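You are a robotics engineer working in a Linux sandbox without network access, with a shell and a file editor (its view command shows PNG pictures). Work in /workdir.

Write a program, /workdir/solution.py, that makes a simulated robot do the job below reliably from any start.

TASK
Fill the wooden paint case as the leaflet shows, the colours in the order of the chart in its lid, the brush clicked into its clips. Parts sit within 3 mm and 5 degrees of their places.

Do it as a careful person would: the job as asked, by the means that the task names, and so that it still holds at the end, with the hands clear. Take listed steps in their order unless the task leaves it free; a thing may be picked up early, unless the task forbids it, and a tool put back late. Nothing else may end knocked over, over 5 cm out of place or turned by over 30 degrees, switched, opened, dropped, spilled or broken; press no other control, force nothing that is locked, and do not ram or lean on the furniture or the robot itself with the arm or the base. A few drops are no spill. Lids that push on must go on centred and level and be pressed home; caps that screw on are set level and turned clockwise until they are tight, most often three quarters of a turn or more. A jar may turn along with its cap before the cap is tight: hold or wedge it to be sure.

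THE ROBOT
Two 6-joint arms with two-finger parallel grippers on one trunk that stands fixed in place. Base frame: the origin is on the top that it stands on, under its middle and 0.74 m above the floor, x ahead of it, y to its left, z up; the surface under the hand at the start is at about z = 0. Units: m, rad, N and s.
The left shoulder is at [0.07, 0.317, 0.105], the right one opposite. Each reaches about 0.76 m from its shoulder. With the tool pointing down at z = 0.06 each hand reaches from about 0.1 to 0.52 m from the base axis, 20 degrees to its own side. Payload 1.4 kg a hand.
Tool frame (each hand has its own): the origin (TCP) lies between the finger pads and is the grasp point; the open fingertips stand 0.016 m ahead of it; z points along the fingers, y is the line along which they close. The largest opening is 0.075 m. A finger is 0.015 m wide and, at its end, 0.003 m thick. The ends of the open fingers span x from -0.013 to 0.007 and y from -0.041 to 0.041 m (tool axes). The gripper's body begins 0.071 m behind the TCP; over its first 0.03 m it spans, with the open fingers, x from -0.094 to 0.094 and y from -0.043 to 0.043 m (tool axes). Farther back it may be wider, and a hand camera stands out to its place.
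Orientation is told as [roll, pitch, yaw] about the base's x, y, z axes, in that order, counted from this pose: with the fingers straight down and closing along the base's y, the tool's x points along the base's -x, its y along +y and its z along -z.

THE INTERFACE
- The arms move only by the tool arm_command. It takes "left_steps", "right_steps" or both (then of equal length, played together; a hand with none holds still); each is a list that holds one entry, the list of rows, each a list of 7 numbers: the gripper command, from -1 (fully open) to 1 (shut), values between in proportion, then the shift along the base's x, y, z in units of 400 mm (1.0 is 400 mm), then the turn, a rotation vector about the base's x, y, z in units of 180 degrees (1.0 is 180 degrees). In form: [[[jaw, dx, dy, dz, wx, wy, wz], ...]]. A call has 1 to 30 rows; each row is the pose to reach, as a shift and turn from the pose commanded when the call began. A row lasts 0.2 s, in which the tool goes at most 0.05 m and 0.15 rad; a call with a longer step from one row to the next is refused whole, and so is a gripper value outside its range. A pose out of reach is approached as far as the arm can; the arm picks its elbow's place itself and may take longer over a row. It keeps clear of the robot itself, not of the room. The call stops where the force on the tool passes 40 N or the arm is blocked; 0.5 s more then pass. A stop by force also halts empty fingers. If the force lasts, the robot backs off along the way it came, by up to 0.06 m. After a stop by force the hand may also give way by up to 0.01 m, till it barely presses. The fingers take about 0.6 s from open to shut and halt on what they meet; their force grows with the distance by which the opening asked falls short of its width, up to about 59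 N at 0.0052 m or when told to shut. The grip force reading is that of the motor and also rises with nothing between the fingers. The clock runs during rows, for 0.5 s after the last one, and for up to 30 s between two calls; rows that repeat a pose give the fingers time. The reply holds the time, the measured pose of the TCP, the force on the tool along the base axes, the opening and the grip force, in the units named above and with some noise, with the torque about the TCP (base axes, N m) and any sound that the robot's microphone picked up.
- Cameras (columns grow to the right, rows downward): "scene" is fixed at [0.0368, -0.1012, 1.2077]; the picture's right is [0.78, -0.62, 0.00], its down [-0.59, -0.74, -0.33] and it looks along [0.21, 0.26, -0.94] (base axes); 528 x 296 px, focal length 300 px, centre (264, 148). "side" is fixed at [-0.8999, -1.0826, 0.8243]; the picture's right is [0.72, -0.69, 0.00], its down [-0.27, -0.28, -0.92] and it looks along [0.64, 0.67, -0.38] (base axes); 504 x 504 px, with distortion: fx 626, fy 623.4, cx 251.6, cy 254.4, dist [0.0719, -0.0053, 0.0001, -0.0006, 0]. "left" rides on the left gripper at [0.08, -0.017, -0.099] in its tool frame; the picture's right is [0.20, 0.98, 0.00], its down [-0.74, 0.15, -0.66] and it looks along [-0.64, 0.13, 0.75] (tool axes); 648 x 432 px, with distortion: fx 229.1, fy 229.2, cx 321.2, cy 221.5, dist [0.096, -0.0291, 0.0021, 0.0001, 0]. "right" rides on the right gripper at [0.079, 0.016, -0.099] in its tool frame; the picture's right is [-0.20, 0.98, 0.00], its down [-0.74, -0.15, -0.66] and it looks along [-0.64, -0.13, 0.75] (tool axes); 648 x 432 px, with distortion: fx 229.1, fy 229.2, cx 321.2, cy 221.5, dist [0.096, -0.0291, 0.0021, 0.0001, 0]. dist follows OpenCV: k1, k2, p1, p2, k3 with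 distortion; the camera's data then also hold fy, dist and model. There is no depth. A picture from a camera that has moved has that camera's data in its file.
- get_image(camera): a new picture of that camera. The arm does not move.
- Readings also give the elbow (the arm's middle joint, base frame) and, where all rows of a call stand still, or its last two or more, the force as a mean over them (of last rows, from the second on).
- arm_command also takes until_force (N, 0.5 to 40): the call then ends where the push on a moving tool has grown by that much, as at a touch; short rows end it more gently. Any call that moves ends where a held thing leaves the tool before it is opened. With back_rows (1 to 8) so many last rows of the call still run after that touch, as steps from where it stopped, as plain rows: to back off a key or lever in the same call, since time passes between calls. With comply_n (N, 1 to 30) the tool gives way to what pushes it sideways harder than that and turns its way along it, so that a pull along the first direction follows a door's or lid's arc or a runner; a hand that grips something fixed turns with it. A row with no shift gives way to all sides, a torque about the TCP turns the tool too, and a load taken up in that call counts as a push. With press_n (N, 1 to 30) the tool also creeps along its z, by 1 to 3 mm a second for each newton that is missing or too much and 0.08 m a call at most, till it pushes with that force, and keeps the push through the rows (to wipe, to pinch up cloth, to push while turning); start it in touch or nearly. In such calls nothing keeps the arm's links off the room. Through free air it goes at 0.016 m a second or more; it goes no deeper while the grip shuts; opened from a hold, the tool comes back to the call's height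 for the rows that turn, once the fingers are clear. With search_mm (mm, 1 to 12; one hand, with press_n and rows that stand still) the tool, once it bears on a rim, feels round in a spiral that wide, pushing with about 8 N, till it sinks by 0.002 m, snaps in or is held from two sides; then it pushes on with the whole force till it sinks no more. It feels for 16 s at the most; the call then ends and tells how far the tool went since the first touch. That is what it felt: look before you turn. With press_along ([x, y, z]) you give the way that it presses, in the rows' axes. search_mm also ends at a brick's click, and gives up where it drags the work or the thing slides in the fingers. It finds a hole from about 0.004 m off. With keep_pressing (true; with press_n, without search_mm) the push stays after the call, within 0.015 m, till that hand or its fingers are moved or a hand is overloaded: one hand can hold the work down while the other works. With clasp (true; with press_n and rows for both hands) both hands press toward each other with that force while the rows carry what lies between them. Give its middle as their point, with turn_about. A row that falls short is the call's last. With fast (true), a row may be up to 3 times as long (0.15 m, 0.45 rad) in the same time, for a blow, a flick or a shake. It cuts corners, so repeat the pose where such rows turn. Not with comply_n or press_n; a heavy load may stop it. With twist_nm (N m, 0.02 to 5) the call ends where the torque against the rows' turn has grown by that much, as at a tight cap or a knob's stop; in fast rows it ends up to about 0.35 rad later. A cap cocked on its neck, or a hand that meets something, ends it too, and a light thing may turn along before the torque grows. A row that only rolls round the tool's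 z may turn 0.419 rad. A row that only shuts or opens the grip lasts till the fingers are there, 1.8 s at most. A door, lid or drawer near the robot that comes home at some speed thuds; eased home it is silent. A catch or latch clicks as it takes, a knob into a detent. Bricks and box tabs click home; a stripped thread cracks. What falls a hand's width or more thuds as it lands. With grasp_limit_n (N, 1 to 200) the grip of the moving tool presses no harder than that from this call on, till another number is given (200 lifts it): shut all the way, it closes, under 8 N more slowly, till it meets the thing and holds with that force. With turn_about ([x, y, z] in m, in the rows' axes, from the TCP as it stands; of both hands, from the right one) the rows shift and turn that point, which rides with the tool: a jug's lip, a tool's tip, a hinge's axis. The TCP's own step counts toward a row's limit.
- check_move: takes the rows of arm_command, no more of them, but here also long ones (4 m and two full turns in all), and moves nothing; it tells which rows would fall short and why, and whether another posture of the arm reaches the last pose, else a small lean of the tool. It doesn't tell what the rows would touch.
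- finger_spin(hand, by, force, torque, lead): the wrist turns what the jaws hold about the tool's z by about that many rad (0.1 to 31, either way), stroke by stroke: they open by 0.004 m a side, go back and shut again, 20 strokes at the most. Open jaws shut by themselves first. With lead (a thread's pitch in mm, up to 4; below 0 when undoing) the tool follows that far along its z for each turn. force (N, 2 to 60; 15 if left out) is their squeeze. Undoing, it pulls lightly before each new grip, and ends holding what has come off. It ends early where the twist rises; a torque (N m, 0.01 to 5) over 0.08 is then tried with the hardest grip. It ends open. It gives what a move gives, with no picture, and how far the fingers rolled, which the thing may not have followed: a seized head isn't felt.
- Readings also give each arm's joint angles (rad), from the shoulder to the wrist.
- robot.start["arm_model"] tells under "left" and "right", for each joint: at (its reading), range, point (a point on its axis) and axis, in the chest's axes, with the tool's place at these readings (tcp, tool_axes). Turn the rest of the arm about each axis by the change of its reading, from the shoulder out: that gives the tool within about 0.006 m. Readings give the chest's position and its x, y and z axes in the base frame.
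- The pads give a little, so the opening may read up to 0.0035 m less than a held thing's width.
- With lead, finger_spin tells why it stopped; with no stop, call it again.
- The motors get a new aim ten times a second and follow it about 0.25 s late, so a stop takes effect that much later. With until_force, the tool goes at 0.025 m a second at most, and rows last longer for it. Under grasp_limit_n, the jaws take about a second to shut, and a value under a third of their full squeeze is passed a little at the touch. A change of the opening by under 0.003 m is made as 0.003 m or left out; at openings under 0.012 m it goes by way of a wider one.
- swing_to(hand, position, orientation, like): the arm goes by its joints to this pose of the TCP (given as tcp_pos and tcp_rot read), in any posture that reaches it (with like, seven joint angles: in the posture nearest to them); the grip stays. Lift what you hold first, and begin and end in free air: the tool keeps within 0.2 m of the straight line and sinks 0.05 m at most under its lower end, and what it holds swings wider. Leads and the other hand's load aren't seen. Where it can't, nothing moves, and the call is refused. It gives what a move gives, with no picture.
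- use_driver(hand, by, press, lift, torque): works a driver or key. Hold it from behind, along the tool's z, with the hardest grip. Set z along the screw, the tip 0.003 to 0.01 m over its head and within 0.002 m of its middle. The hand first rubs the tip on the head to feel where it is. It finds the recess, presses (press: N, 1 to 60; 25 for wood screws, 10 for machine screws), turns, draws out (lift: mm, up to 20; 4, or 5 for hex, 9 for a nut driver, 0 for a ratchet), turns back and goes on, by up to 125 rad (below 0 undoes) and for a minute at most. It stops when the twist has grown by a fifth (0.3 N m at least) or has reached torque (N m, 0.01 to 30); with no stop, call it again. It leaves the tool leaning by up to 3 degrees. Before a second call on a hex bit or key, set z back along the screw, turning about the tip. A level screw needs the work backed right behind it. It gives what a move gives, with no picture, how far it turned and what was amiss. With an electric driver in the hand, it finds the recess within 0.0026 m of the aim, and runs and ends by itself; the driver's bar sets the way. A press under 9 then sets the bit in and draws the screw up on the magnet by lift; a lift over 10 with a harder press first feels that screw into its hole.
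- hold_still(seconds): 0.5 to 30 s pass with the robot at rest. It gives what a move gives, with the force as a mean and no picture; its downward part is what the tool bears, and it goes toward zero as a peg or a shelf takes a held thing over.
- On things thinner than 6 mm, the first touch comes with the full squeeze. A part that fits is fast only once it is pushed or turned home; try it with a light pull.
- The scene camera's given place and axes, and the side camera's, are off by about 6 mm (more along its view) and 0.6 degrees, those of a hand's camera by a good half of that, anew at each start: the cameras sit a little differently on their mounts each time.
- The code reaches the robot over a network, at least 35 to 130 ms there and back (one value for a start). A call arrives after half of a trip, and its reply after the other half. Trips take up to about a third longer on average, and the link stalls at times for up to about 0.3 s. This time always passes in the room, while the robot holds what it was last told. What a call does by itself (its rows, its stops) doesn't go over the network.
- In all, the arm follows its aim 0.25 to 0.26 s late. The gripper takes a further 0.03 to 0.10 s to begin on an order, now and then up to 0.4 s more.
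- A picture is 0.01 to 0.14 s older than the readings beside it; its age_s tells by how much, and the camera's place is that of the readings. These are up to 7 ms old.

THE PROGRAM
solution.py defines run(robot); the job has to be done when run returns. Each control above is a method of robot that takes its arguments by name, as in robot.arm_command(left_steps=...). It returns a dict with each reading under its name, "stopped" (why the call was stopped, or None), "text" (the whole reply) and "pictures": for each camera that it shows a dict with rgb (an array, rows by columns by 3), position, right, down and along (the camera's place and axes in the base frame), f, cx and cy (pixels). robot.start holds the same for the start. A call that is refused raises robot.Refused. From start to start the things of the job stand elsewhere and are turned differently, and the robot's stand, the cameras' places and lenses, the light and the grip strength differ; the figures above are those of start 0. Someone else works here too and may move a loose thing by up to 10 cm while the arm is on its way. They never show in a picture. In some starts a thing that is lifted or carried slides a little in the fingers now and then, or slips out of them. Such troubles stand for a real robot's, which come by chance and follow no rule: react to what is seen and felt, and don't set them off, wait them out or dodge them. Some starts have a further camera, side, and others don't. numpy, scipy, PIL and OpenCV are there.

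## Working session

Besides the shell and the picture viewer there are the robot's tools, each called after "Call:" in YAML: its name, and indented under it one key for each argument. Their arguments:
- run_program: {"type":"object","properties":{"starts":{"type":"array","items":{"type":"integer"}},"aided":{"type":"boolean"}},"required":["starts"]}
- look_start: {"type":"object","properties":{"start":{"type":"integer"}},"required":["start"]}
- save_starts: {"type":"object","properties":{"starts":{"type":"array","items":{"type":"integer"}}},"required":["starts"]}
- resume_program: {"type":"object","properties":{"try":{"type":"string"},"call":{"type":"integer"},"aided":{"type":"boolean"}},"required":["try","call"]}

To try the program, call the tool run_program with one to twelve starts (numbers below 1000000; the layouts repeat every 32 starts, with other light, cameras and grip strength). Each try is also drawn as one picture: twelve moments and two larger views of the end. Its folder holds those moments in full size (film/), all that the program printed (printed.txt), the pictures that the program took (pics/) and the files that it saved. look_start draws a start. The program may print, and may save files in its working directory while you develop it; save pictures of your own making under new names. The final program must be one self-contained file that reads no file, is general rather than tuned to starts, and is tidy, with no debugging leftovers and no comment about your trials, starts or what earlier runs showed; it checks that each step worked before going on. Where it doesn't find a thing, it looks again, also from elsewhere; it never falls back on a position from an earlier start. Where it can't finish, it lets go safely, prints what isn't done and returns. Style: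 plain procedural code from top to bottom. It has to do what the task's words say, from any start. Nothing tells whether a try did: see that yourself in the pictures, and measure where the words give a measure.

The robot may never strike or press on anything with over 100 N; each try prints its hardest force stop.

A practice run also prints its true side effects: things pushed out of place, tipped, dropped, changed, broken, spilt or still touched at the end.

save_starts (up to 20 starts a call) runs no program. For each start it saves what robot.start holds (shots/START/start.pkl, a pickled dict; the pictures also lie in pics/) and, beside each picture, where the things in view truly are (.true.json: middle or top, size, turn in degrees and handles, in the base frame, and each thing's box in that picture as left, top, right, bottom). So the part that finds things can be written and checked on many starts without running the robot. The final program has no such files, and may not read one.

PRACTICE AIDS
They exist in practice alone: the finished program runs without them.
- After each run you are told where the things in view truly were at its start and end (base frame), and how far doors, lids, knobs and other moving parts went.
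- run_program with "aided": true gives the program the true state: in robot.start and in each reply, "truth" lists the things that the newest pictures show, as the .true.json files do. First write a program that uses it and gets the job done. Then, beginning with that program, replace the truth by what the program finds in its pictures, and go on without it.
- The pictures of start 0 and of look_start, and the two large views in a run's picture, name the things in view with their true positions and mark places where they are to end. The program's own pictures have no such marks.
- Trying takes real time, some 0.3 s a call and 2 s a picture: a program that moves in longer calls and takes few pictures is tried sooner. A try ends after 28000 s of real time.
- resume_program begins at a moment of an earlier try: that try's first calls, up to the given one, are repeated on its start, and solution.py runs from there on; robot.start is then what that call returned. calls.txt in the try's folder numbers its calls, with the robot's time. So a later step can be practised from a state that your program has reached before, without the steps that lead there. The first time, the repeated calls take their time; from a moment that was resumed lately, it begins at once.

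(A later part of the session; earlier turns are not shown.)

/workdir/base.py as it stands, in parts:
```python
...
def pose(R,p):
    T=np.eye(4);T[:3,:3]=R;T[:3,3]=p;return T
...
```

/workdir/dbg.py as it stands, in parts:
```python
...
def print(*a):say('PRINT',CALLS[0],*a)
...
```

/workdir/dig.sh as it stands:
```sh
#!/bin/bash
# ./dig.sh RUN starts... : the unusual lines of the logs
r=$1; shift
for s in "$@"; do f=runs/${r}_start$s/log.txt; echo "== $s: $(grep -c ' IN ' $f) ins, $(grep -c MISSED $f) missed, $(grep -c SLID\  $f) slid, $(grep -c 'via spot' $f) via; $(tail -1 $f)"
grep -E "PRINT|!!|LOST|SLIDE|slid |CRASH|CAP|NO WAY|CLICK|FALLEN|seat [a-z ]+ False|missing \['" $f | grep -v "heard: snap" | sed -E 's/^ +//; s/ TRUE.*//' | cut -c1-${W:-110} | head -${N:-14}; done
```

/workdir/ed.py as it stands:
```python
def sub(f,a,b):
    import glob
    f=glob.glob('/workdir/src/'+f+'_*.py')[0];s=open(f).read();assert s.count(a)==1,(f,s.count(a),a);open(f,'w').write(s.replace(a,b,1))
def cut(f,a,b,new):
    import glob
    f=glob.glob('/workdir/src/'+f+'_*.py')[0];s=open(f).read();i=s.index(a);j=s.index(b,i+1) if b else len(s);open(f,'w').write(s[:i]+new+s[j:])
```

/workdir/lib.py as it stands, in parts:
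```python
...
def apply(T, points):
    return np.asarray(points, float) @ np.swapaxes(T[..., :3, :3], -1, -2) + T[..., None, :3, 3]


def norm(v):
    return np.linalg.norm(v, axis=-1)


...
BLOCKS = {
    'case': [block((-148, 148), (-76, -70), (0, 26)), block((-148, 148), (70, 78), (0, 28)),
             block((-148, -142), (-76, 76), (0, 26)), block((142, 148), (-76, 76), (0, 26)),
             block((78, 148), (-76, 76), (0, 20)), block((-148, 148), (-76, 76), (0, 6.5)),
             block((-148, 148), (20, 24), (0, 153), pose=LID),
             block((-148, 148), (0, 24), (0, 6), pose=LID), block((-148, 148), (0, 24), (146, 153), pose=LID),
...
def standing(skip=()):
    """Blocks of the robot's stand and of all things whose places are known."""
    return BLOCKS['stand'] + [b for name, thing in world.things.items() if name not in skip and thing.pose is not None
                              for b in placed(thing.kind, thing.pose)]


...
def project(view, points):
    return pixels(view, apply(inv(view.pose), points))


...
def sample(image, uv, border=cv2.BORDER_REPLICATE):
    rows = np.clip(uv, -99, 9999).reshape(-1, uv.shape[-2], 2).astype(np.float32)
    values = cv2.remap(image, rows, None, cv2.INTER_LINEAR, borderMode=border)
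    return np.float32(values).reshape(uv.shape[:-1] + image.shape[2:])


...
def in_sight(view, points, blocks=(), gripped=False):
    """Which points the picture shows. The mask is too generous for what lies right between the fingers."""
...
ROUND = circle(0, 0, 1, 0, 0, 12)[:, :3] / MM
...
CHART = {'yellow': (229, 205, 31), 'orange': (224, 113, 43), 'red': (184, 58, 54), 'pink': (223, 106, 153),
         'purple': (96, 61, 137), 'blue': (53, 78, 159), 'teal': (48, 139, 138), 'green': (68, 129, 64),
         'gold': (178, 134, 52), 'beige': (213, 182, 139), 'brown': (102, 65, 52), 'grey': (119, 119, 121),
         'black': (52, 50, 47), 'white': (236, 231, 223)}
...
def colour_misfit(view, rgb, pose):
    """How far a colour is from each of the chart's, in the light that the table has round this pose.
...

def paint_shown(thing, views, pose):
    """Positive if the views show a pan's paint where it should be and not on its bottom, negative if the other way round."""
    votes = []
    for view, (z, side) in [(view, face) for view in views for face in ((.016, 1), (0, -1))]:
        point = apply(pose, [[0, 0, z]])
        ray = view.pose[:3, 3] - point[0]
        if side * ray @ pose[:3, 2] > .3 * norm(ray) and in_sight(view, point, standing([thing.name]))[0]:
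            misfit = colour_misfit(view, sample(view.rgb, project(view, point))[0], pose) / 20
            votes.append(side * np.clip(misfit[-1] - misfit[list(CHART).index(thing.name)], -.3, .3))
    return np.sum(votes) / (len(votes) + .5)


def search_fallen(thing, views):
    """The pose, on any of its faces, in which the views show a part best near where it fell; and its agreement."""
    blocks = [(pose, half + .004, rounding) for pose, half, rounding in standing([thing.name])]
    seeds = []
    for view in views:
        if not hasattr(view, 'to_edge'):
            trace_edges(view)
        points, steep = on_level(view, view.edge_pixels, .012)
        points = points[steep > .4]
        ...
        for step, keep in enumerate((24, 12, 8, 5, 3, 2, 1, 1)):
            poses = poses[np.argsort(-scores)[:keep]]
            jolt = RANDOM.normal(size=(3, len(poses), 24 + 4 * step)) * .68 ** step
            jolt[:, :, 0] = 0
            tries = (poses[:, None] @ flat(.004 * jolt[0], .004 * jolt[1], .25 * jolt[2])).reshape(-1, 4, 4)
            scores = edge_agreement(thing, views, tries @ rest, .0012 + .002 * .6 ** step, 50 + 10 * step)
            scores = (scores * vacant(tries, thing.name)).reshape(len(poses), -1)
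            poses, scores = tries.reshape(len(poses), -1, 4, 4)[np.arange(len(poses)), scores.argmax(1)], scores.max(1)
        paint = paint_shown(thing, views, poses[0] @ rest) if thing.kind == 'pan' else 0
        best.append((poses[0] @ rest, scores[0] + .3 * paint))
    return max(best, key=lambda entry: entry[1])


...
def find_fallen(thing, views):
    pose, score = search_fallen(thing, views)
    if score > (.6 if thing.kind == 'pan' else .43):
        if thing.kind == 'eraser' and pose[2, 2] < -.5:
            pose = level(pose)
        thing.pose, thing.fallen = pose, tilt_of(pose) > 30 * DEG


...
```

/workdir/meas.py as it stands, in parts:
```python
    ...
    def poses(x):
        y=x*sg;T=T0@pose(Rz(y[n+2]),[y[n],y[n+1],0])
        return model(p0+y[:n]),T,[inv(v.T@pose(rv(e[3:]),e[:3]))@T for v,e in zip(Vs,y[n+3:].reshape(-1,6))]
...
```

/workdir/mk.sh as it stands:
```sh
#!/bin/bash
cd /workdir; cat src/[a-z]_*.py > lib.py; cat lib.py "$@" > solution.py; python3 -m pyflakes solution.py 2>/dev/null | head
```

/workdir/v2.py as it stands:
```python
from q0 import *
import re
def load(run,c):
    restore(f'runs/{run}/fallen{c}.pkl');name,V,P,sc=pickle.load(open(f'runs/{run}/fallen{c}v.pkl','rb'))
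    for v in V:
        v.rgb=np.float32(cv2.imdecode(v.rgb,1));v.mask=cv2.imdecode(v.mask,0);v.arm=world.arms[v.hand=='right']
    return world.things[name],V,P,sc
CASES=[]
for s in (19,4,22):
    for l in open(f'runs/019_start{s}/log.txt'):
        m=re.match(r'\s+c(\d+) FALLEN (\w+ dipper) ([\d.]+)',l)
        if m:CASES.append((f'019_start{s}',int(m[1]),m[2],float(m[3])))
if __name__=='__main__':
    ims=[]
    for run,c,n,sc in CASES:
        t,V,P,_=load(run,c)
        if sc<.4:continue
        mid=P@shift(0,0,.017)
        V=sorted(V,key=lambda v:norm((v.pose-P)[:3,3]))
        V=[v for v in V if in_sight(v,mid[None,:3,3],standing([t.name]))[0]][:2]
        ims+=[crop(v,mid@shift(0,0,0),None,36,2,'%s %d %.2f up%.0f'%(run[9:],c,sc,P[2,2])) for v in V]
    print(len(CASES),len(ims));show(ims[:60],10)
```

```bash
cd /workdir; cat > e_.py <<'E'
from ed import *
cut('g','def paint_shown','def search_fallen','''def top_shown(thing, views, pose):
    """Positive if the views show a part's top where it should be and not on its bottom, negative if the other way round.

    A pan's top is its paint. A dipper's top is open, and looks mottled where its bottom looks even.
    """
    votes, height = [], 2 * BLOCKS[thing.kind][0][1][2]
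    for view, (z, side) in [(view, face) for view in views for face in ((height, 1), (0, -1))]:
        points = apply(pose, np.vstack([ROUND, ROUND[::2] / 2]) * (.002 if thing.kind == 'pan' else .014) + [0, 0, z])
        ray = view.pose[:3, 3] - points.mean(0)
        if side * ray @ pose[:3, 2] > .25 * norm(ray) and in_sight(view, points, standing([thing.name])).all():
            colours = sample(view.rgb, project(view, points))
            if thing.kind == 'pan':
                misfit = colour_misfit(view, colours.mean(0), pose) / 20
                like_top = misfit[-1] - misfit[list(CHART).index(thing.name)]
            else:
                like_top = 5 * (np.log(colours.mean(1) + 10).std() - .095)
            votes.append(side * np.clip(like_top, -.3, .3))
    return np.sum(votes) / (len(votes) + .5)


''')
sub('g','''        paint = paint_shown(thing, views, poses[0] @ rest) if thing.kind == 'pan' else 0
        best.append((poses[0] @ rest, scores[0] + .3 * paint))
''','''        shown = 0 if thing.kind == 'eraser' else top_shown(thing, views, poses[0] @ rest)
        best.append((poses[0] @ rest, scores[0] + .3 * (shown if thing.kind == 'pan' else min(shown, 0))))
''')
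E
python3 e_.py && ./mk.sh && cat > v4.py <<'E'
from v2 import *
o=[]
for run,c,n,sc in CASES:
    t,V,P,_=load(run,c);Q,s=search_fallen(t,V);o.append('%s/%d %.2f>%.2f up%.0f'%(run[9:],c,sc,s,Q[2,2] if Q is not None else 9))
print('; '.join(o))
E
python3 v4.py
```

```text
19/415 0.67>0.65 up1; 19/442 0.52>0.45 up0; 19/447 0.51>0.44 up0; 19/455 0.54>0.51 up0; 19/495 0.52>0.49 up0; 19/515 0.55>0.48 up0; 19/533 0.61>0.54 up0; 19/560 0.54>0.50 up-1; 19/566 0.52>0.49 up-1; 19/571 0.51>0.49 up-1; 19/593 0.50>0.49 up-1; 19/597 0.53>0.53 up-1; 19/605 0.51>0.51 up-1; 19/660 0.50>0.50 up-1; 19/1210 0.52>0.50 up-1; 4/485 0.56>0.55 up1; 4/492 0.59>0.60 up1; 4/497 0.60>0.62 up1; 4/523 0.44>0.43 up0; 4/528 0.45>0.46 up0; 4/533 0.45>0.45 up0; 4/551 0.50>0.49 up0; 4/572 0.54>0.55 up0; 4/593 0.55>0.55 up0; 4/611 0.49>0.50 up0; 4/632 0.48>0.49 up0; 4/650 0.59>0.60 up0; 4/657 0.60>0.61 up0; 4/687 0.62>0.56 up0; 4/711 0.55>0.57 up-1; 4/718 0.54>0.55 up-1; 4/725 0.52>0.54 up-1; 4/1241 0.28>0.28 up0; 22/468 0.64>0.62 up0; 22/493 0.48>0.47 up-1; 22/497 0.48>0.48 up-1; 22/505 0.48>0.48 up-1; 22/525 0.43>0.43 up-1; 22/546 0.50>0.50 up-1; 22/565 0.52>0.50 up-1; 22/585 0.48>0.49 up-1; 22/607 0.47>0.49 up-1; 22/627 0.27>0.34 up0; 22/632 0.25>0.24 up0; 22/639 0.35>0.22 up1
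```

```bash
cd /workdir; sed -i "s/else .43):/else .41):/" src/z_run.py
./mk.sh dbg.py && python3 -c "
import ast;ast.parse(open('solution.py').read())" && python3 -m pyflakes lib.py 2>&1 | head; cat fake.py | head -30
```

```text
python3.13: No module named pyflakes
# kinematic stand-in for the robot, for catching programming errors
import pickle,sys,time,numpy as np
import solution as L
class Robot:
    class Refused(Exception):pass
    def __init__(s,n):
        s.start=pickle.load(open(f'shots/{n}/start.pkl','rb'));s.T={h:L.read_tool(s.start,h) for h in('left','right')};s.E={h:L.inv(s.T[h])@L.camera_pose(s.start['pictures'][h]) for h in s.T};s.t=0
    def rep(s):
        r=dict(s.start,clock=s.t,stopped=None,text="")
        for h,T in s.T.items():r[h+'_tcp_pos']=T[:3,3];r[h+'_tcp_rot']=L.Rotation.from_matrix((T@L.DOWN)[:3,:3]).as_euler('xyz')
        return r
    def swing_to(s,hand,position,orientation):s.T[hand]=L.read_tool({'a_tcp_pos':position,'a_tcp_rot':orientation},'a');return s.rep()
    def hold_still(s,seconds):return s.rep()
    def arm_command(s,**k):
        for h in s.T:
            if h+'_steps' in k:
                r=np.array(k[h+'_steps'][0]);M=L.motion(np.c_[r[:,1:4]*.4,r[:,4:]*np.pi]);d=L.twist(L.inv(np.vstack([np.eye(4)[None],M[:-1]]))@M)
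                assert L.norm(d[:,:3]).max()<.05 and L.norm(d[:,3:]).max()<.15 and len(r)<=30
                T=s.T[h].copy();T[:3,:3]=M[-1,:3,:3]@T[:3,:3];T[:3,3]+=M[-1,:3,3];s.T[h]=T;s.t+=.2*len(r)+.5
        return s.rep()
    def get_image(s,camera):
        p=dict(s.start['pictures'][camera])
        if camera in s.T:T=s.T[camera]@s.E[camera];p.update(position=T[:3,3],right=T[:3,0],down=T[:3,1],along=T[:3,2])
        return {'pictures':{camera:p}}
t=time.time();L.run(Robot(int(sys.argv[1])));print(time.time()-t)
```

```bash
cd /workdir; rm -f log.txt; timeout 400 python3 fake.py 19 2>&1 | tail -5; cut -c1-150 log.txt | head -20; rm -f log.txt at*.pkl fallen*.pkl end.pkl fits.pkl joints.pkl survey.pkl
```

```text
172.818772315979
  views 28 missing ['case', 'leaflet', 'rest', 'insert', 'yellow', 'orange', 'red', 'pink', 'purple', 'blue', 'teal', 'green', 'gold', 'beige', 'brown
   SEEK case 86
   found False
PRINT 107 the case cannot be found
   SEEK case 108
   found False
PRINT 126 the case cannot be found
   SEEK case 127
   found False
PRINT 148 the case cannot be found
   SEEK case 149
   found False
PRINT 169 the case cannot be found
   SEEK case 170
   found False
PRINT 190 the case cannot be found
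   SEEK case 191
   found False
PRINT 211 the case cannot be found
   SEEK case 212
```

Call:
run_program:
  starts: [40,42,43,44,46,47,48,49,50,52,53,55]
  aided: true

```text
start 40: the program ran to its end; ended at 2705 s after 1040 calls; force stops 0; side effects: none; picture: runs/020_start40/film.png
truly, at the start (base frame, m): wooden paint case middle [0.349, -0.064, 0.013], turned -101.0 degrees; white pan insert middle [0.539, -0.349, 0.016], turned -12.0 degrees; yellow paint pan middle [0.402, 0.385, 0.008], turned 152.0 degrees; orange paint pan middle [0.185, -0.402, 0.008], turned 179.0 degrees; red paint pan middle [0.274, -0.523, 0.008], turned -92.0 degrees; pink paint pan middle [0.16, -0.125, 0.008], turned -141.0 degrees; purple paint pan middle [0.296, -0.322, 0.008], turned -80.0 degrees; blue paint pan middle [0.214, 0.156, 0.008], turned 11.0 degrees; teal paint pan middle [0.573, -0.013, 0.008], turned 144.0 degrees; green paint pan middle [0.1, -0.14, 0.008], turned 60.0 degrees; gold paint pan middle [0.522, 0.108, 0.008], turned -178.0 degrees; beige paint pan middle [0.362, 0.149, 0.008], turned 122.0 degrees; brown paint pan middle [0.254, -0.386, 0.008], turned -169.0 degrees; grey paint pan middle [0.466, 0.404, 0.008], turned -115.0 degrees; black paint pan middle [0.245, 0.418, 0.008], turned -46.0 degrees; white paint pan middle [0.217, -0.169, 0.008], turned 179.0 degrees
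truly, at the end (base frame, m): wooden paint case middle [0.377, -0.089, 0.013], turned -102.0 degrees; white pan insert middle [0.385, -0.058, 0.023], turned 78.0 degrees; yellow paint pan middle [0.441, 0.021, 0.018], turned -102.0 degrees; orange paint pan middle [0.435, -0.008, 0.018], turned -102.0 degrees; red paint pan middle [0.428, -0.037, 0.018], turned -103.0 degrees; pink paint pan middle [0.422, -0.066, 0.018], turned -102.0 degrees; purple paint pan middle [0.415, -0.096, 0.018], turned 78.0 degrees; blue paint pan middle [0.409, -0.125, 0.018], turned 78.0 degrees; teal paint pan middle [0.402, -0.154, 0.018], turned 78.0 degrees; green paint pan middle [0.367, 0.038, 0.018], turned -102.0 degrees; gold paint pan middle [0.36, 0.008, 0.018], turned 78.0 degrees; beige paint pan middle [0.354, -0.021, 0.018], turned 78.0 degrees; brown paint pan middle [0.347, -0.051, 0.018], turned -102.0 degrees; grey paint pan middle [0.341, -0.08, 0.018], turned 78.0 degrees; black paint pan middle [0.334, -0.109, 0.018], turned 78.0 degrees; white paint pan middle [0.328, -0.138, 0.018], turned -102.0 degrees

start 42: the program ran to its end; ended at 1400 s after 677 calls; force stops 0; side effects: none; picture: runs/020_start42/film.png
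truly, at the start (base frame, m): wooden paint case middle [0.358, -0.048, 0.013], turned -95.0 degrees; white pan insert middle [0.451, -0.378, 0.016], turned 3.0 degrees; yellow paint pan middle [0.132, -0.027, 0.008], turned -136.0 degrees; orange paint pan middle [0.23, -0.273, 0.008], turned 26.0 degrees; red paint pan middle [0.283, -0.403, 0.008], turned 137.0 degrees; pink paint pan middle [0.425, 0.22, 0.008], turned 149.0 degrees; purple paint pan middle [0.132, -0.394, 0.008], turned -92.0 degrees; blue paint pan middle [0.206, 0.372, 0.008], turned 110.0 degrees; teal paint pan middle [0.181, -0.085, 0.008], turned -122.0 degrees; green paint pan middle [0.467, -0.248, 0.008], turned -100.0 degrees; gold paint pan middle [0.274, 0.341, 0.008], turned -91.0 degrees; beige paint pan middle [0.649, -0.013, 0.008], turned -162.0 degrees; brown paint pan middle [0.446, 0.15, 0.008], turned 179.0 degrees; grey paint pan middle [0.259, 0.276, 0.008], turned 85.0 degrees; black paint pan middle [0.268, 0.216, 0.008], turned -135.0 degrees; white paint pan middle [0.329, -0.241, 0.008], turned -174.0 degrees
truly, at the end (base frame, m): wooden paint case middle [0.358, -0.048, 0.013], turned -95.0 degrees; white pan insert middle [0.361, -0.015, 0.023], turned -95.0 degrees; yellow paint pan middle [0.408, 0.071, 0.018], turned -95.0 degrees; orange paint pan middle [0.405, 0.041, 0.018], turned 85.0 degrees; red paint pan middle [0.402, 0.011, 0.018], turned -95.0 degrees; pink paint pan middle [0.4, -0.019, 0.018], turned 85.0 degrees; purple paint pan middle [0.397, -0.048, 0.018], turned -95.0 degrees; blue paint pan middle [0.394, -0.079, 0.018], turned -95.0 degrees; teal paint pan middle [0.392, -0.108, 0.018], turned -95.0 degrees; green paint pan middle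 [0.331, 0.078, 0.018], turned -95.0 degrees; gold paint pan middle [0.329, 0.048, 0.018], turned -95.0 degrees; beige paint pan middle [0.327, 0.018, 0.018], turned -95.0 degrees; brown paint pan middle [0.324, -0.012, 0.018], turned 85.0 degrees; grey paint pan middle [0.321, -0.042, 0.018], turned 85.0 degrees; black paint pan middle [0.318, -0.072, 0.018], turned 85.0 degrees; white paint pan middle [0.316, -0.102, 0.018], turned -96.0 degrees

start 43: the program ran to its end; ended at 1071 s after 575 calls; force stops 0; side effects: none; picture: runs/020_start43/film.png
truly, at the start (base frame, m): wooden paint case middle [0.488, 0.084, 0.013], turned -176.0 degrees; white pan insert middle [0.551, -0.195, 0.016], turned -17.0 degrees; yellow paint pan middle [0.323, 0.464, 0.008], turned -98.0 degrees; orange paint pan middle [0.273, 0.108, 0.008], turned -105.0 degrees; red paint pan middle [0.285, -0.105, 0.008], turned 156.0 degrees; pink paint pan middle [0.204, 0.349, 0.008], turned 53.0 degrees; purple paint pan middle [0.278, -0.215, 0.008], turned -69.0 degrees; blue paint pan middle [0.444, 0.268, 0.008], turned 170.0 degrees; teal paint pan middle [0.162, 0.097, 0.008], turned -23.0 degrees; green paint pan middle [0.149, -0.151, 0.008], turned 81.0 degrees; gold paint pan middle [0.284, 0.407, 0.008], turned -84.0 degrees; beige paint pan middle [0.291, 0.531, 0.008], turned -131.0 degrees; brown paint pan middle [0.356, -0.051, 0.008], turned -71.0 degrees; grey paint pan middle [0.225, 0.451, 0.008], turned 12.0 degrees; black paint pan middle [0.517, 0.276, 0.008], turned -31.0 degrees; white paint pan middle [0.273, -0.289, 0.008], turned -125.0 degrees
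truly, at the end (base frame, m): wooden paint case middle [0.488, 0.084, 0.013], turned -176.0 degrees; white pan insert middle [0.519, 0.086, 0.023], turned 4.0 degrees; yellow paint pan middle [0.612, 0.055, 0.018], turned -176.0 degrees; orange paint pan middle [0.582, 0.053, 0.018], turned 4.0 degrees; red paint pan middle [0.552, 0.051, 0.018], turned -176.0 degrees; pink paint pan middle [0.522, 0.049, 0.018], turned 4.0 degrees; purple paint pan middle [0.492, 0.047, 0.018], turned 3.0 degrees; blue paint pan middle [0.462, 0.045, 0.018], turned -176.0 degrees; teal paint pan middle [0.433, 0.042, 0.018], turned 4.0 degrees; green paint pan middle [0.606, 0.13, 0.018], turned -176.0 degrees; gold paint pan middle [0.577, 0.129, 0.018], turned -177.0 degrees; beige paint pan middle [0.547, 0.127, 0.018], turned -176.0 degrees; brown paint pan middle [0.517, 0.124, 0.018], turned -176.0 degrees; grey paint pan middle [0.487, 0.122, 0.018], turned 3.0 degrees; black paint pan middle [0.457, 0.12, 0.018], turned 4.0 degrees; white paint pan middle [0.427, 0.118, 0.018], turned -176.0 degrees

start 44: the program ran to its end; ended at 1377 s after 717 calls; force stops 0; side effects: none; picture: runs/020_start44/film.png
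truly, at the start (base frame, m): wooden paint case middle [0.409, 0.093, 0.013], turned 4.0 degrees; white pan insert middle [0.535, -0.346, 0.016], turned 64.0 degrees; yellow paint pan middle [0.268, 0.493, 0.008], turned -65.0 degrees; orange paint pan middle [0.177, -0.217, 0.008], turned 108.0 degrees; red paint pan middle [0.434, -0.047, 0.008], turned -42.0 degrees; pink paint pan middle [0.485, 0.486, 0.008], turned -149.0 degrees; purple paint pan middle [0.308, -0.063, 0.008], turned 125.0 degrees; blue paint pan middle [0.43, 0.369, 0.008], turned 171.0 degrees; teal paint pan middle [0.226, 0.216, 0.008], turned -102.0 degrees; green paint pan middle [0.343, -0.323, 0.008], turned -17.0 degrees; gold paint pan middle [0.35, 0.533, 0.008], turned -1.0 degrees; beige paint pan middle [0.213, 0.477, 0.008], turned -1.0 degrees; brown paint pan middle [0.531, -0.066, 0.008], turned 138.0 degrees; grey paint pan middle [0.149, 0.338, 0.008], turned -148.0 degrees; black paint pan middle [0.094, 0.144, 0.008], turned -81.0 degrees; white paint pan middle [0.334, -0.144, 0.008], turned 63.0 degrees
truly, at the end (base frame, m): wooden paint case middle [0.409, 0.093, 0.013], turned 4.0 degrees; white pan insert middle [0.376, 0.092, 0.023], turned -176.0 degrees; yellow paint pan middle [0.284, 0.123, 0.018], turned 4.0 degrees; orange paint pan middle [0.314, 0.125, 0.018], turned 4.0 degrees; red paint pan middle [0.343, 0.127, 0.018], turned 4.0 degrees; pink paint pan middle [0.374, 0.129, 0.018], turned -176.0 degrees; purple paint pan middle [0.403, 0.132, 0.018], turned -176.0 degrees; blue paint pan middle [0.434, 0.134, 0.018], turned -176.0 degrees; teal paint pan middle [0.463, 0.136, 0.018], turned -176.0 degrees; green paint pan middle [0.289,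 0.047, 0.018], turned 4.0 degrees; gold paint pan middle [0.319, 0.05, 0.018], turned 4.0 degrees; beige paint pan middle [0.35, 0.052, 0.018], turned 4.0 degrees; brown paint pan middle [0.38, 0.054, 0.018], turned -176.0 degrees; grey paint pan middle [0.409, 0.056, 0.018], turned -176.0 degrees; black paint pan middle [0.439, 0.058, 0.018], turned -176.0 degrees; white paint pan middle [0.469, 0.06, 0.018], turned -176.0 degrees

start 46: the program ran to its end; ended at 1337 s after 666 calls; force stops 0; side effects: none; picture: runs/020_start46/film.png
truly, at the start (base frame, m): wooden paint case middle [0.341, 0.096, 0.013], turned -84.0 degrees; white pan insert middle [0.564, -0.216, 0.016], turned -67.0 degrees; yellow paint pan middle [0.363, 0.411, 0.008], turned -54.0 degrees; orange paint pan middle [0.377, -0.173, 0.008], turned -70.0 degrees; red paint pan middle [0.563, 0.003, 0.008], turned -168.0 degrees; pink paint pan middle [0.531, 0.113, 0.008], turned -45.0 degrees; purple paint pan middle [0.292, -0.295, 0.008], turned -87.0 degrees; blue paint pan middle [0.174, 0.274, 0.008], turned -56.0 degrees; teal paint pan middle [0.355, 0.54, 0.008], turned -3.0 degrees; green paint pan middle [0.476, 0.009, 0.008], turned -54.0 degrees; gold paint pan middle [0.182, 0.119, 0.008], turned 110.0 degrees; beige paint pan middle [0.346, 0.303, 0.008], turned 136.0 degrees; brown paint pan middle [0.128, -0.008, 0.008], turned 151.0 degrees; grey paint pan middle [0.485, 0.556, 0.008], turned 10.0 degrees; black paint pan middle [0.167, 0.333, 0.008], turned -11.0 degrees; white paint pan middle [0.308, -0.197, 0.008], turned -148.0 degrees
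truly, at the end (base frame, m): wooden paint case middle [0.309, 0.093, 0.013], turned -81.0 degrees; white pan insert middle [0.304, 0.125, 0.023], turned -81.0 degrees; yellow paint pan middle [0.327, 0.22, 0.018], turned 99.0 degrees; orange paint pan middle [0.331, 0.19, 0.018], turned -81.0 degrees; red paint pan middle [0.336, 0.161, 0.018], turned -81.0 degrees; pink paint pan middle [0.341, 0.131, 0.018], turned -81.0 degrees; purple paint pan middle [0.345, 0.101, 0.018], turned 99.0 degrees; blue paint pan middle [0.35, 0.072, 0.018], turned 99.0 degrees; teal paint pan middle [0.355, 0.042, 0.018], turned -81.0 degrees; green paint pan middle [0.252, 0.208, 0.018], turned 99.0 degrees; gold paint pan middle [0.257, 0.179, 0.018], turned 99.0 degrees; beige paint pan middle [0.262, 0.149, 0.018], turned 99.0 degrees; brown paint pan middle [0.266, 0.119, 0.018], turned -81.0 degrees; grey paint pan middle [0.271, 0.09, 0.018], turned -81.0 degrees; black paint pan middle [0.276, 0.059, 0.018], turned 99.0 degrees; white paint pan middle [0.28, 0.03, 0.018], turned -81.0 degrees

start 47: the program ran to its end; ended at 1596 s after 829 calls; force stops 0; side effects: none; picture: runs/020_start47/film.png
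truly, at the start (base frame, m): wooden paint case middle [0.536, -0.014, 0.013], turned -173.0 degrees; white pan insert middle [0.553, -0.382, 0.016], turned -163.0 degrees; yellow paint pan middle [0.362, 0.141, 0.008], turned 178.0 degrees; orange paint pan middle [0.166, -0.052, 0.008], turned 83.0 degrees; red paint pan middle [0.13, 0.016, 0.008], turned -57.0 degrees; pink paint pan middle [0.422, 0.201, 0.008], turned 15.0 degrees; purple paint pan middle [0.241, -0.009, 0.008], turned 168.0 degrees; blue paint pan middle [0.358, 0.33, 0.008], turned -72.0 degrees; teal paint pan middle [0.064, 0.111, 0.008], turned 125.0 degrees; green paint pan middle [0.237, -0.283, 0.008], turned 127.0 degrees; gold paint pan middle [0.486, 0.403, 0.008], turned 154.0 degrees; beige paint pan middle [0.28, 0.109, 0.008], turned 96.0 degrees; brown paint pan middle [0.204, 0.066, 0.008], turned 27.0 degrees; grey paint pan middle [0.236, 0.269, 0.008], turned 19.0 degrees; black paint pan middle [0.29, 0.388, 0.008], turned 87.0 degrees; white paint pan middle [0.475, -0.176, 0.008], turned 128.0 degrees
truly, at the end (base frame, m): wooden paint case middle [0.51, 0.02, 0.013], turned -170.0 degrees; white pan insert middle [0.542, 0.026, 0.023], turned -170.0 degrees; yellow paint pan middle [0.637, 0.004, 0.018], turned -170.0 degrees; orange paint pan middle [0.608, -0.001, 0.018], turned 10.0 degrees; red paint pan middle [0.578, -0.006, 0.018], turned -170.0 degrees; pink paint pan middle [0.548, -0.011, 0.018], turned 10.0 degrees; purple paint pan middle [0.519, -0.016, 0.018], turned -170.0 degrees; blue paint pan middle [0.489, -0.021, 0.018], turned -170.0 degrees; teal paint pan middle [0.459, -0.026, 0.018], turned 10.0 degrees; green paint pan middle [0.625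, 0.079, 0.018], turned -170.0 degrees; gold paint pan middle [0.595, 0.074, 0.018], turned -170.0 degrees; beige paint pan middle [0.565, 0.069, 0.018], turned 10.0 degrees; brown paint pan middle [0.535, 0.064, 0.018], turned 10.0 degrees; grey paint pan middle [0.506, 0.059, 0.018], turned 9.0 degrees; black paint pan middle [0.476, 0.053, 0.018], turned 10.0 degrees; white paint pan middle [0.447, 0.049, 0.018], turned -170.0 degrees

start 48: the program ran to its end; ended at 1317 s after 678 calls; force stops 0; side effects: none; picture: runs/020_start48/film.png
truly, at the start (base frame, m): wooden paint case middle [0.355, -0.131, 0.013], turned -86.0 degrees; white pan insert middle [0.477, -0.539, 0.016], turned -48.0 degrees; yellow paint pan middle [0.262, 0.206, 0.008], turned -151.0 degrees; orange paint pan middle [0.143, -0.048, 0.008], turned -5.0 degrees; red paint pan middle [0.208, -0.44, 0.008], turned -178.0 degrees; pink paint pan middle [0.241, 0.263, 0.008], turned -112.0 degrees; purple paint pan middle [0.318, -0.354, 0.008], turned 25.0 degrees; blue paint pan middle [0.381, 0.088, 0.008], turned 75.0 degrees; teal paint pan middle [0.193, 0.179, 0.008], turned 72.0 degrees; green paint pan middle [0.423, -0.322, 0.008], turned -41.0 degrees; gold paint pan middle [0.54, -0.029, 0.008], turned -46.0 degrees; beige paint pan middle [0.179, 0.039, 0.008], turned 66.0 degrees; brown paint pan middle [0.547, -0.2, 0.008], turned -67.0 degrees; grey paint pan middle [0.366, 0.206, 0.008], turned -168.0 degrees; black paint pan middle [0.333, 0.279, 0.008], turned 6.0 degrees; white paint pan middle [0.155, -0.495, 0.008], turned -52.0 degrees
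truly, at the end (base frame, m): wooden paint case middle [0.355, -0.131, 0.013], turned -86.0 degrees; white pan insert middle [0.352, -0.098, 0.023], turned -86.0 degrees; yellow paint pan middle [0.383, -0.006, 0.018], turned 94.0 degrees; orange paint pan middle [0.386, -0.035, 0.018], turned 94.0 degrees; red paint pan middle [0.388, -0.065, 0.018], turned -86.0 degrees; pink paint pan middle [0.39, -0.096, 0.018], turned 94.0 degrees; purple paint pan middle [0.392, -0.125, 0.018], turned 94.0 degrees; blue paint pan middle [0.394, -0.155, 0.018], turned 94.0 degrees; teal paint pan middle [0.397, -0.185, 0.018], turned 94.0 degrees; green paint pan middle [0.308, -0.011, 0.018], turned 94.0 degrees; gold paint pan middle [0.31, -0.041, 0.018], turned -86.0 degrees; beige paint pan middle [0.312, -0.071, 0.018], turned 94.0 degrees; brown paint pan middle [0.315, -0.101, 0.018], turned 94.0 degrees; grey paint pan middle [0.317, -0.131, 0.018], turned 94.0 degrees; black paint pan middle [0.319, -0.16, 0.018], turned -86.0 degrees; white paint pan middle [0.321, -0.19, 0.018], turned 95.0 degrees

start 49: the program ran to its end; ended at 1249 s after 602 calls; force stops 0; side effects: none; picture: runs/020_start49/film.png
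truly, at the start (base frame, m): wooden paint case middle [0.323, 0.228, 0.013], turned -27.0 degrees; white pan insert middle [0.466, -0.038, 0.016], turned -88.0 degrees; yellow paint pan middle [0.289, 0.734, 0.008], turned 21.0 degrees; orange paint pan middle [0.252, 0.024, 0.008], turned -44.0 degrees; red paint pan middle [0.236, -0.04, 0.008], turned 97.0 degrees; pink paint pan middle [0.432, 0.43, 0.008], turned 69.0 degrees; purple paint pan middle [0.54, 0.224, 0.008], turned -25.0 degrees; blue paint pan middle [0.382, 0.508, 0.008], turned -73.0 degrees; teal paint pan middle [0.305, 0.522, 0.008], turned 62.0 degrees; green paint pan middle [0.482, -0.216, 0.008], turned 87.0 degrees; gold paint pan middle [0.23, 0.652, 0.008], turned 142.0 degrees; beige paint pan middle [0.33, 0.636, 0.008], turned 80.0 degrees; brown paint pan middle [0.341, -0.114, 0.008], turned -153.0 degrees; grey paint pan middle [0.222, 0.454, 0.008], turned -1.0 degrees; black paint pan middle [0.326, 0.443, 0.008], turned -146.0 degrees; white paint pan middle [0.587, -0.03, 0.008], turned -61.0 degrees
truly, at the end (base frame, m): wooden paint case middle [0.323, 0.229, 0.013], turned -27.0 degrees; white pan insert middle [0.294, 0.244, 0.023], turned -27.0 degrees; yellow paint pan middle [0.232, 0.319, 0.018], turned -27.0 degrees; orange paint pan middle [0.258, 0.305, 0.018], turned -27.0 degrees; red paint pan middle [0.285, 0.292, 0.018], turned 153.0 degrees; pink paint pan middle [0.312, 0.278, 0.018], turned 153.0 degrees; purple paint pan middle [0.338, 0.264, 0.018], turned -27.0 degrees; blue paint pan middle [0.365, 0.25, 0.018], turned 153.0 degrees; teal paint pan middle [0.391, 0.236, 0.018], turned -27.0 degrees; green paint pan middle [0.197, 0.251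, 0.018], turned -27.0 degrees; gold paint pan middle [0.223, 0.237, 0.018], turned 153.0 degrees; beige paint pan middle [0.25, 0.224, 0.018], turned -27.0 degrees; brown paint pan middle [0.277, 0.21, 0.018], turned -27.0 degrees; grey paint pan middle [0.303, 0.196, 0.018], turned -27.0 degrees; black paint pan middle [0.33, 0.182, 0.018], turned 153.0 degrees; white paint pan middle [0.357, 0.168, 0.018], turned -28.0 degrees

start 50: the program ran to its end; ended at 1218 s after 654 calls; force stops 0; side effects: none; picture: runs/020_start50/film.png
truly, at the start (base frame, m): wooden paint case middle [0.298, -0.127, 0.013], turned -86.0 degrees; white pan insert middle [0.58, -0.145, 0.016], turned 62.0 degrees; yellow paint pan middle [0.139, 0.297, 0.008], turned -98.0 degrees; orange paint pan middle [0.419, -0.323, 0.008], turned 77.0 degrees; red paint pan middle [0.147, -0.074, 0.008], turned 72.0 degrees; pink paint pan middle [0.233, 0.116, 0.008], turned -147.0 degrees; purple paint pan middle [0.484, -0.361, 0.008], turned 170.0 degrees; blue paint pan middle [0.32, 0.17, 0.008], turned -92.0 degrees; teal paint pan middle [0.194, 0.218, 0.008], turned -129.0 degrees; green paint pan middle [0.169, -0.364, 0.008], turned -120.0 degrees; gold paint pan middle [0.506, 0.124, 0.008], turned -49.0 degrees; beige paint pan middle [0.501, 0.232, 0.008], turned -149.0 degrees; brown paint pan middle [0.494, -0.423, 0.008], turned 67.0 degrees; grey paint pan middle [0.134, 0.008, 0.008], turned -28.0 degrees; black paint pan middle [0.377, 0.306, 0.008], turned 154.0 degrees; white paint pan middle [0.376, -0.534, 0.008], turned 146.0 degrees
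truly, at the end (base frame, m): wooden paint case middle [0.298, -0.127, 0.013], turned -86.0 degrees; white pan insert middle [0.295, -0.096, 0.023], turned 94.0 degrees; yellow paint pan middle [0.328, -0.003, 0.018], turned -86.0 degrees; orange paint pan middle [0.33, -0.033, 0.018], turned 94.0 degrees; red paint pan middle [0.331, -0.063, 0.018], turned 94.0 degrees; pink paint pan middle [0.334, -0.093, 0.018], turned -86.0 degrees; purple paint pan middle [0.336, -0.123, 0.018], turned -86.0 degrees; blue paint pan middle [0.338, -0.153, 0.018], turned -86.0 degrees; teal paint pan middle [0.34, -0.183, 0.018], turned 93.0 degrees; green paint pan middle [0.252, -0.008, 0.018], turned -86.0 degrees; gold paint pan middle [0.254, -0.038, 0.018], turned -86.0 degrees; beige paint pan middle [0.256, -0.068, 0.018], turned 94.0 degrees; brown paint pan middle [0.258, -0.098, 0.018], turned -86.0 degrees; grey paint pan middle [0.26, -0.128, 0.018], turned 94.0 degrees; black paint pan middle [0.262, -0.158, 0.018], turned 94.0 degrees; white paint pan middle [0.264, -0.188, 0.018], turned -86.0 degrees

start 52: the program ran to its end; ended at 1146 s after 634 calls; force stops 0; side effects: none; picture: runs/020_start52/film.png
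truly, at the start (base frame, m): wooden paint case middle [0.346, -0.193, 0.013], turned -77.0 degrees; white pan insert middle [0.588, -0.243, 0.016], turned 73.0 degrees; yellow paint pan middle [0.331, 0.074, 0.008], turned 99.0 degrees; orange paint pan middle [0.286, -0.454, 0.008], turned -127.0 degrees; red paint pan middle [0.459, -0.443, 0.008], turned -68.0 degrees; pink paint pan middle [0.158, 0.121, 0.008], turned -97.0 degrees; purple paint pan middle [0.193, -0.443, 0.008], turned 85.0 degrees; blue paint pan middle [0.246, 0.141, 0.008], turned -158.0 degrees; teal paint pan middle [0.142, 0.243, 0.008], turned -173.0 degrees; green paint pan middle [0.417, -0.498, 0.008], turned -43.0 degrees; gold paint pan middle [0.419, 0.285, 0.008], turned 131.0 degrees; beige paint pan middle [0.451, 0.207, 0.008], turned 71.0 degrees; brown paint pan middle [0.17, -0.124, 0.008], turned 3.0 degrees; grey paint pan middle [0.497, -0.082, 0.008], turned 179.0 degrees; black paint pan middle [0.106, -0.019, 0.008], turned 46.0 degrees; white paint pan middle [0.392, -0.418, 0.008], turned -130.0 degrees
truly, at the end (base frame, m): wooden paint case middle [0.346, -0.193, 0.013], turned -77.0 degrees; white pan insert middle [0.339, -0.161, 0.023], turned -77.0 degrees; yellow paint pan middle [0.355, -0.065, 0.018], turned 103.0 degrees; orange paint pan middle [0.362, -0.094, 0.018], turned -77.0 degrees; red paint pan middle [0.369, -0.123, 0.018], turned -77.0 degrees; pink paint pan middle [0.376, -0.152, 0.018], turned -77.0 degrees; purple paint pan middle [0.383, -0.182, 0.018], turned 103.0 degrees; blue paint pan middle [0.389, -0.211, 0.018], turned 103.0 degrees; teal paint pan middle [0.396, -0.24, 0.018], turned -77.0 degrees; green paint pan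 middle [0.281, -0.083, 0.018], turned 103.0 degrees; gold paint pan middle [0.288, -0.112, 0.018], turned 103.0 degrees; beige paint pan middle [0.295, -0.141, 0.018], turned -77.0 degrees; brown paint pan middle [0.302, -0.17, 0.018], turned 104.0 degrees; grey paint pan middle [0.308, -0.199, 0.018], turned 103.0 degrees; black paint pan middle [0.315, -0.228, 0.018], turned 104.0 degrees; white paint pan middle [0.323, -0.258, 0.018], turned -77.0 degrees

start 53: the program ran to its end; ended at 1189 s after 644 calls; force stops 0; side effects: none; picture: runs/020_start53/film.png
truly, at the start (base frame, m): wooden paint case middle [0.445, -0.088, 0.013], turned -179.0 degrees; white pan insert middle [0.441, -0.523, 0.016], turned 78.0 degrees; yellow paint pan middle [0.32, 0.149, 0.008], turned -54.0 degrees; orange paint pan middle [0.547, -0.266, 0.008], turned 25.0 degrees; red paint pan middle [0.28, -0.339, 0.008], turned -23.0 degrees; pink paint pan middle [0.1, -0.043, 0.008], turned -177.0 degrees; purple paint pan middle [0.133, -0.37, 0.008], turned -18.0 degrees; blue paint pan middle [0.2, -0.028, 0.008], turned -26.0 degrees; teal paint pan middle [0.202, -0.097, 0.008], turned -28.0 degrees; green paint pan middle [0.299, -0.251, 0.008], turned 92.0 degrees; gold paint pan middle [0.235, 0.126, 0.008], turned 100.0 degrees; beige paint pan middle [0.068, 0.137, 0.008], turned -137.0 degrees; brown paint pan middle [0.2, -0.393, 0.008], turned 49.0 degrees; grey paint pan middle [0.274, 0.235, 0.008], turned 167.0 degrees; black paint pan middle [0.439, 0.266, 0.008], turned -19.0 degrees; white paint pan middle [0.241, -0.194, 0.008], turned 135.0 degrees
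truly, at the end (base frame, m): wooden paint case middle [0.444, -0.088, 0.013], turned -179.0 degrees; white pan insert middle [0.476, -0.088, 0.023], turned -179.0 degrees; yellow paint pan middle [0.567, -0.125, 0.018], turned -179.0 degrees; orange paint pan middle [0.537, -0.125, 0.018], turned 1.0 degrees; red paint pan middle [0.506, -0.125, 0.018], turned 1.0 degrees; pink paint pan middle [0.476, -0.126, 0.018], turned 1.0 degrees; purple paint pan middle [0.446, -0.126, 0.018], turned -179.0 degrees; blue paint pan middle [0.417, -0.127, 0.018], turned 1.0 degrees; teal paint pan middle [0.387, -0.127, 0.018], turned 1.0 degrees; green paint pan middle [0.565, -0.048, 0.018], turned 1.0 degrees; gold paint pan middle [0.535, -0.049, 0.018], turned 1.0 degrees; beige paint pan middle [0.506, -0.049, 0.018], turned -179.0 degrees; brown paint pan middle [0.476, -0.049, 0.018], turned 1.0 degrees; grey paint pan middle [0.445, -0.05, 0.018], turned -179.0 degrees; black paint pan middle [0.416, -0.051, 0.018], turned 1.0 degrees; white paint pan middle [0.386, -0.051, 0.018], turned 0.0 degrees

start 55: the program ran to its end; ended at 1381 s after 719 calls; force stops 0; side effects: none; picture: runs/020_start55/film.png
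truly, at the start (base frame, m): wooden paint case middle [0.335, -0.222, 0.013], turned -87.0 degrees; white pan insert middle [0.593, -0.515, 0.016], turned 75.0 degrees; yellow paint pan middle [0.403, 0.19, 0.008], turned 112.0 degrees; orange paint pan middle [0.442, -0.418, 0.008], turned 143.0 degrees; red paint pan middle [0.14, -0.484, 0.008], turned -116.0 degrees; pink paint pan middle [0.499, -0.149, 0.008], turned -38.0 degrees; purple paint pan middle [0.215, -0.323, 0.008], turned -174.0 degrees; blue paint pan middle [0.085, -0.019, 0.008], turned -154.0 degrees; teal paint pan middle [0.325, 0.182, 0.008], turned 44.0 degrees; green paint pan middle [0.264, -0.445, 0.008], turned -120.0 degrees; gold paint pan middle [0.24, -0.008, 0.008], turned 22.0 degrees; beige paint pan middle [0.09, -0.116, 0.008], turned 85.0 degrees; brown paint pan middle [0.339, -0.421, 0.008], turned 159.0 degrees; grey paint pan middle [0.412, 0.247, 0.008], turned 173.0 degrees; black paint pan middle [0.25, 0.133, 0.008], turned -68.0 degrees; white paint pan middle [0.463, -0.249, 0.008], turned -155.0 degrees
truly, at the end (base frame, m): wooden paint case middle [0.299, -0.225, 0.013], turned -85.0 degrees; white pan insert middle [0.296, -0.192, 0.023], turned 95.0 degrees; yellow paint pan middle [0.324, -0.099, 0.018], turned 95.0 degrees; orange paint pan middle [0.327, -0.128, 0.018], turned -85.0 degrees; red paint pan middle [0.33, -0.158, 0.018], turned 95.0 degrees; pink paint pan middle [0.333, -0.188, 0.018], turned -85.0 degrees; purple paint pan middle [0.336, -0.219, 0.018], turned -85.0 degrees; blue paint pan middle [0.339, -0.249, 0.018], turned 96.0 degrees; teal paint pan middle [0.342, -0.278, 0.018], turned 96.0 degrees; green paint pan middle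 [0.249, -0.106, 0.018], turned -85.0 degrees; gold paint pan middle [0.252, -0.136, 0.018], turned 95.0 degrees; beige paint pan middle [0.255, -0.166, 0.018], turned 95.0 degrees; brown paint pan middle [0.258, -0.196, 0.018], turned 96.0 degrees; grey paint pan middle [0.26, -0.226, 0.018], turned 95.0 degrees; black paint pan middle [0.263, -0.256, 0.018], turned -85.0 degrees; white paint pan middle [0.266, -0.285, 0.018], turned 96.0 degrees
```

```bash
cd /workdir; cp -r src src_020; N=9 W=105 ./dig.sh 020 40 42 43 44 46 47 48 49 50 52 53 55; cat s13.py
```

```text
== 40: 17 ins, 0 missed, 4 slid, 5 via; DONE 18 ['eraser']
views 28 missing ['red'] clock 282.3 calls 85 cpu 43 MB 197
PRINT 185 the red cannot be found
PRINT 206 the red cannot be found
PRINT 230 the red cannot be found
PRINT 256 the red cannot be found
PRINT 280 the red cannot be found
PRINT 303 the red cannot be found
PRINT 333 the red cannot be found
PRINT 356 the red cannot be found
== 42: 19 ins, 1 missed, 2 slid, 1 via; DONE 19 []
views 28 missing ['beige', 'brown'] clock 255.0 calls 76 cpu 41 MB 196
!! 176 stopped in row 8 (right hand): the held thing left the tool; the comma ['stopped in row 8 (right h
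PRINT 176 the right arm stopped in row 8 (right hand): the held thing left the tool; the commanded pose i
LOST red (0.92, 1.0)
c186 FALLEN red 0.69 ('[336.9 -361.5 0.0]', 'up', '[0.0 0.0 1.0]') last [358.8 -337.3 87.3] true [0.336, 
c663 CLICK True
PRINT 677 The case is filled.
== 43: 18 ins, 0 missed, 4 slid, 1 via; DONE 19 []
LOST gold (0.12, 1.0)
PRINT 280 the gold has been moved
c563 CLICK True
PRINT 575 The case is filled.
== 44: 21 ins, 3 missed, 8 slid, 4 via; DONE 19 []
LOST blue (0.15, 1.0)
PRINT 218 the blue has been moved
!! 396 None ["left hand out of reach, approached as far as the arm can: row 3 (row 3: the arm would meet 
PRINT 396 the left arm fell short
!! 404 None ["left hand out of reach, approached as far as the arm can: row 3 (row 3: the arm would meet 
PRINT 404 the left arm fell short
!! 461 stopped in row 5 (right hand): the held thing left the tool; the comma ['stopped in row 5 (right h
PRINT 461 the right arm stopped in row 5 (right hand): the held thing left the tool; the commanded pose i
LOST black (0.94, 1.0)
== 46: 18 ins, 0 missed, 0 slid, 3 via; DONE 19 []
LOST second dipper (0.2, 1.0)
SLIDE 298 [0.0 -42.0 -0.1 0.0 -0.0 -0.0] []
slid [-0.3 9.4 0.6 0.3 -0.1 3.2]
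LOST green (0.19, 0.96)
c568 FALLEN second dipper 0.29 ('[545.8 837.5 20.0]', 'up', '[-1.0 0.0 0.0]') last [441.0 564.4 0.0]  2.9
PRINT 568 the second dipper cannot be found
c655 CLICK True
PRINT 666 The case is filled.
== 47: 18 ins, 0 missed, 1 slid, 6 via; DONE 19 []
SLIDE 77 [36.4 21.0 0.1 -0.0 0.0 -0.0] []
slid [-4.3 -1.1 -0.9 0.3 0.1 1.0]
NO WAY IN
SLIDE 483 [-12.5 -57.9 0.0 0.0 0.0 0.0] []
slid [2.5 0.5 0.1 0.2 0.3 1.7]
!! 576 stopped in row 4 (right hand): the held thing left the tool; the comma ['stopped in row 4 (right h
PRINT 576 the right arm stopped in row 4 (right hand): the held thing left the tool; the commanded pose i
LOST first dipper (0.78, 1.0)
c585 FALLEN first dipper 0.47 ('[253.4 -28.1 20.0]', 'up', '[1.0 0.0 0.0]') last [310.4 11.1 33.9]  1.3s
== 48: 18 ins, 0 missed, 3 slid, 3 via; DONE 19 []
!! 525 stopped in row 5 (right hand): the held thing left the tool; the comma ['stopped in row 5 (right h
PRINT 525 the right arm stopped in row 5 (right hand): the held thing left the tool; the commanded pose i
LOST first dipper (0.8, 1.0)
c535 FALLEN first dipper 0.51 ('[218.9 110.3 20.0]', 'up', '[-1.0 0.0 0.0]') last [241.1 80.1 38.8]  1.3s
first dipper call 535 ('left', 3.6, 'w', 40, 'lean', -31, 'FALLEN', 'via spot') 2.7s
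LOST first dipper (0.81, 0.83)
c563 FALLEN first dipper 0.57 ('[179.3 135.3 0.0]', 'up', '[0.0 0.0 1.0]') last [168.2 138.7 0.0]  1.3s
c663 CLICK True
PRINT 678 The case is filled.
== 49: 18 ins, 0 missed, 0 slid, 2 via; DONE 19 []
LOST green (0.06, 1.0)
LOST green (0.06, 1.0)
PRINT 285 the green is not where it was
c588 CLICK True
PRINT 602 The case is filled.
== 50: 19 ins, 1 missed, 4 slid, 1 via; DONE 19 []
NO WAY IN
NO WAY IN
c640 CLICK True
PRINT 654 The case is filled.
== 52: 18 ins, 0 missed, 1 slid, 2 via; DONE 19 []
LOST purple (0.0, 1.0)
PRINT 220 the purple has been moved
LOST grey (0.32, 0.86)
c619 CLICK True
PRINT 634 The case is filled.
== 53: 18 ins, 0 missed, 1 slid, 4 via; DONE 19 []
!! 201 None ["right hand out of reach, approached as far as the arm can: row 3 (row 3: the arm would meet
PRINT 201 the right arm fell short
!! 209 None ["right hand out of reach, approached as far as the arm can: row 2 (row 2: the arm would meet
PRINT 209 the right arm fell short
NO WAY IN
c633 CLICK True
PRINT 644 The case is filled.
== 55: 19 ins, 1 missed, 3 slid, 4 via; DONE 19 []
!! 1 None ['head pan, tilt: [-0.401, 1.077]']
!! 2 None ['head pan, tilt: [-0.401, 1.077]']
!! 3 None ['head pan, tilt: [-0.401, 1.077]']
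!! 4 None ['head pan, tilt: [-0.401, 1.077]']
!! 5 None ['head pan, tilt: [-0.401, 1.077]']
!! 7 None ['head pan, tilt: [-0.401, 1.077]']
!! 8 None ['head pan, tilt: [-0.401, 1.077]']
!! 10 None ['head pan, tilt: [-0.401, 1.077]']
!! 12 None ['head pan, tilt: [-0.401, 1.077]']
from s5 import *
ims=[]
for s in (0,2,3,5,6,7,9,1):
    F=fits(f'019_start{s}');F=[e for e in F[-3:]]
    e=max(F,key=lambda e:len(e[3]));im=draw(e,(0,0,648,330),.72,False);cv2.putText(im,str(s),(5,40),0,.8,(0,0,255),2);ims.append(im)
show(ims,4)
```

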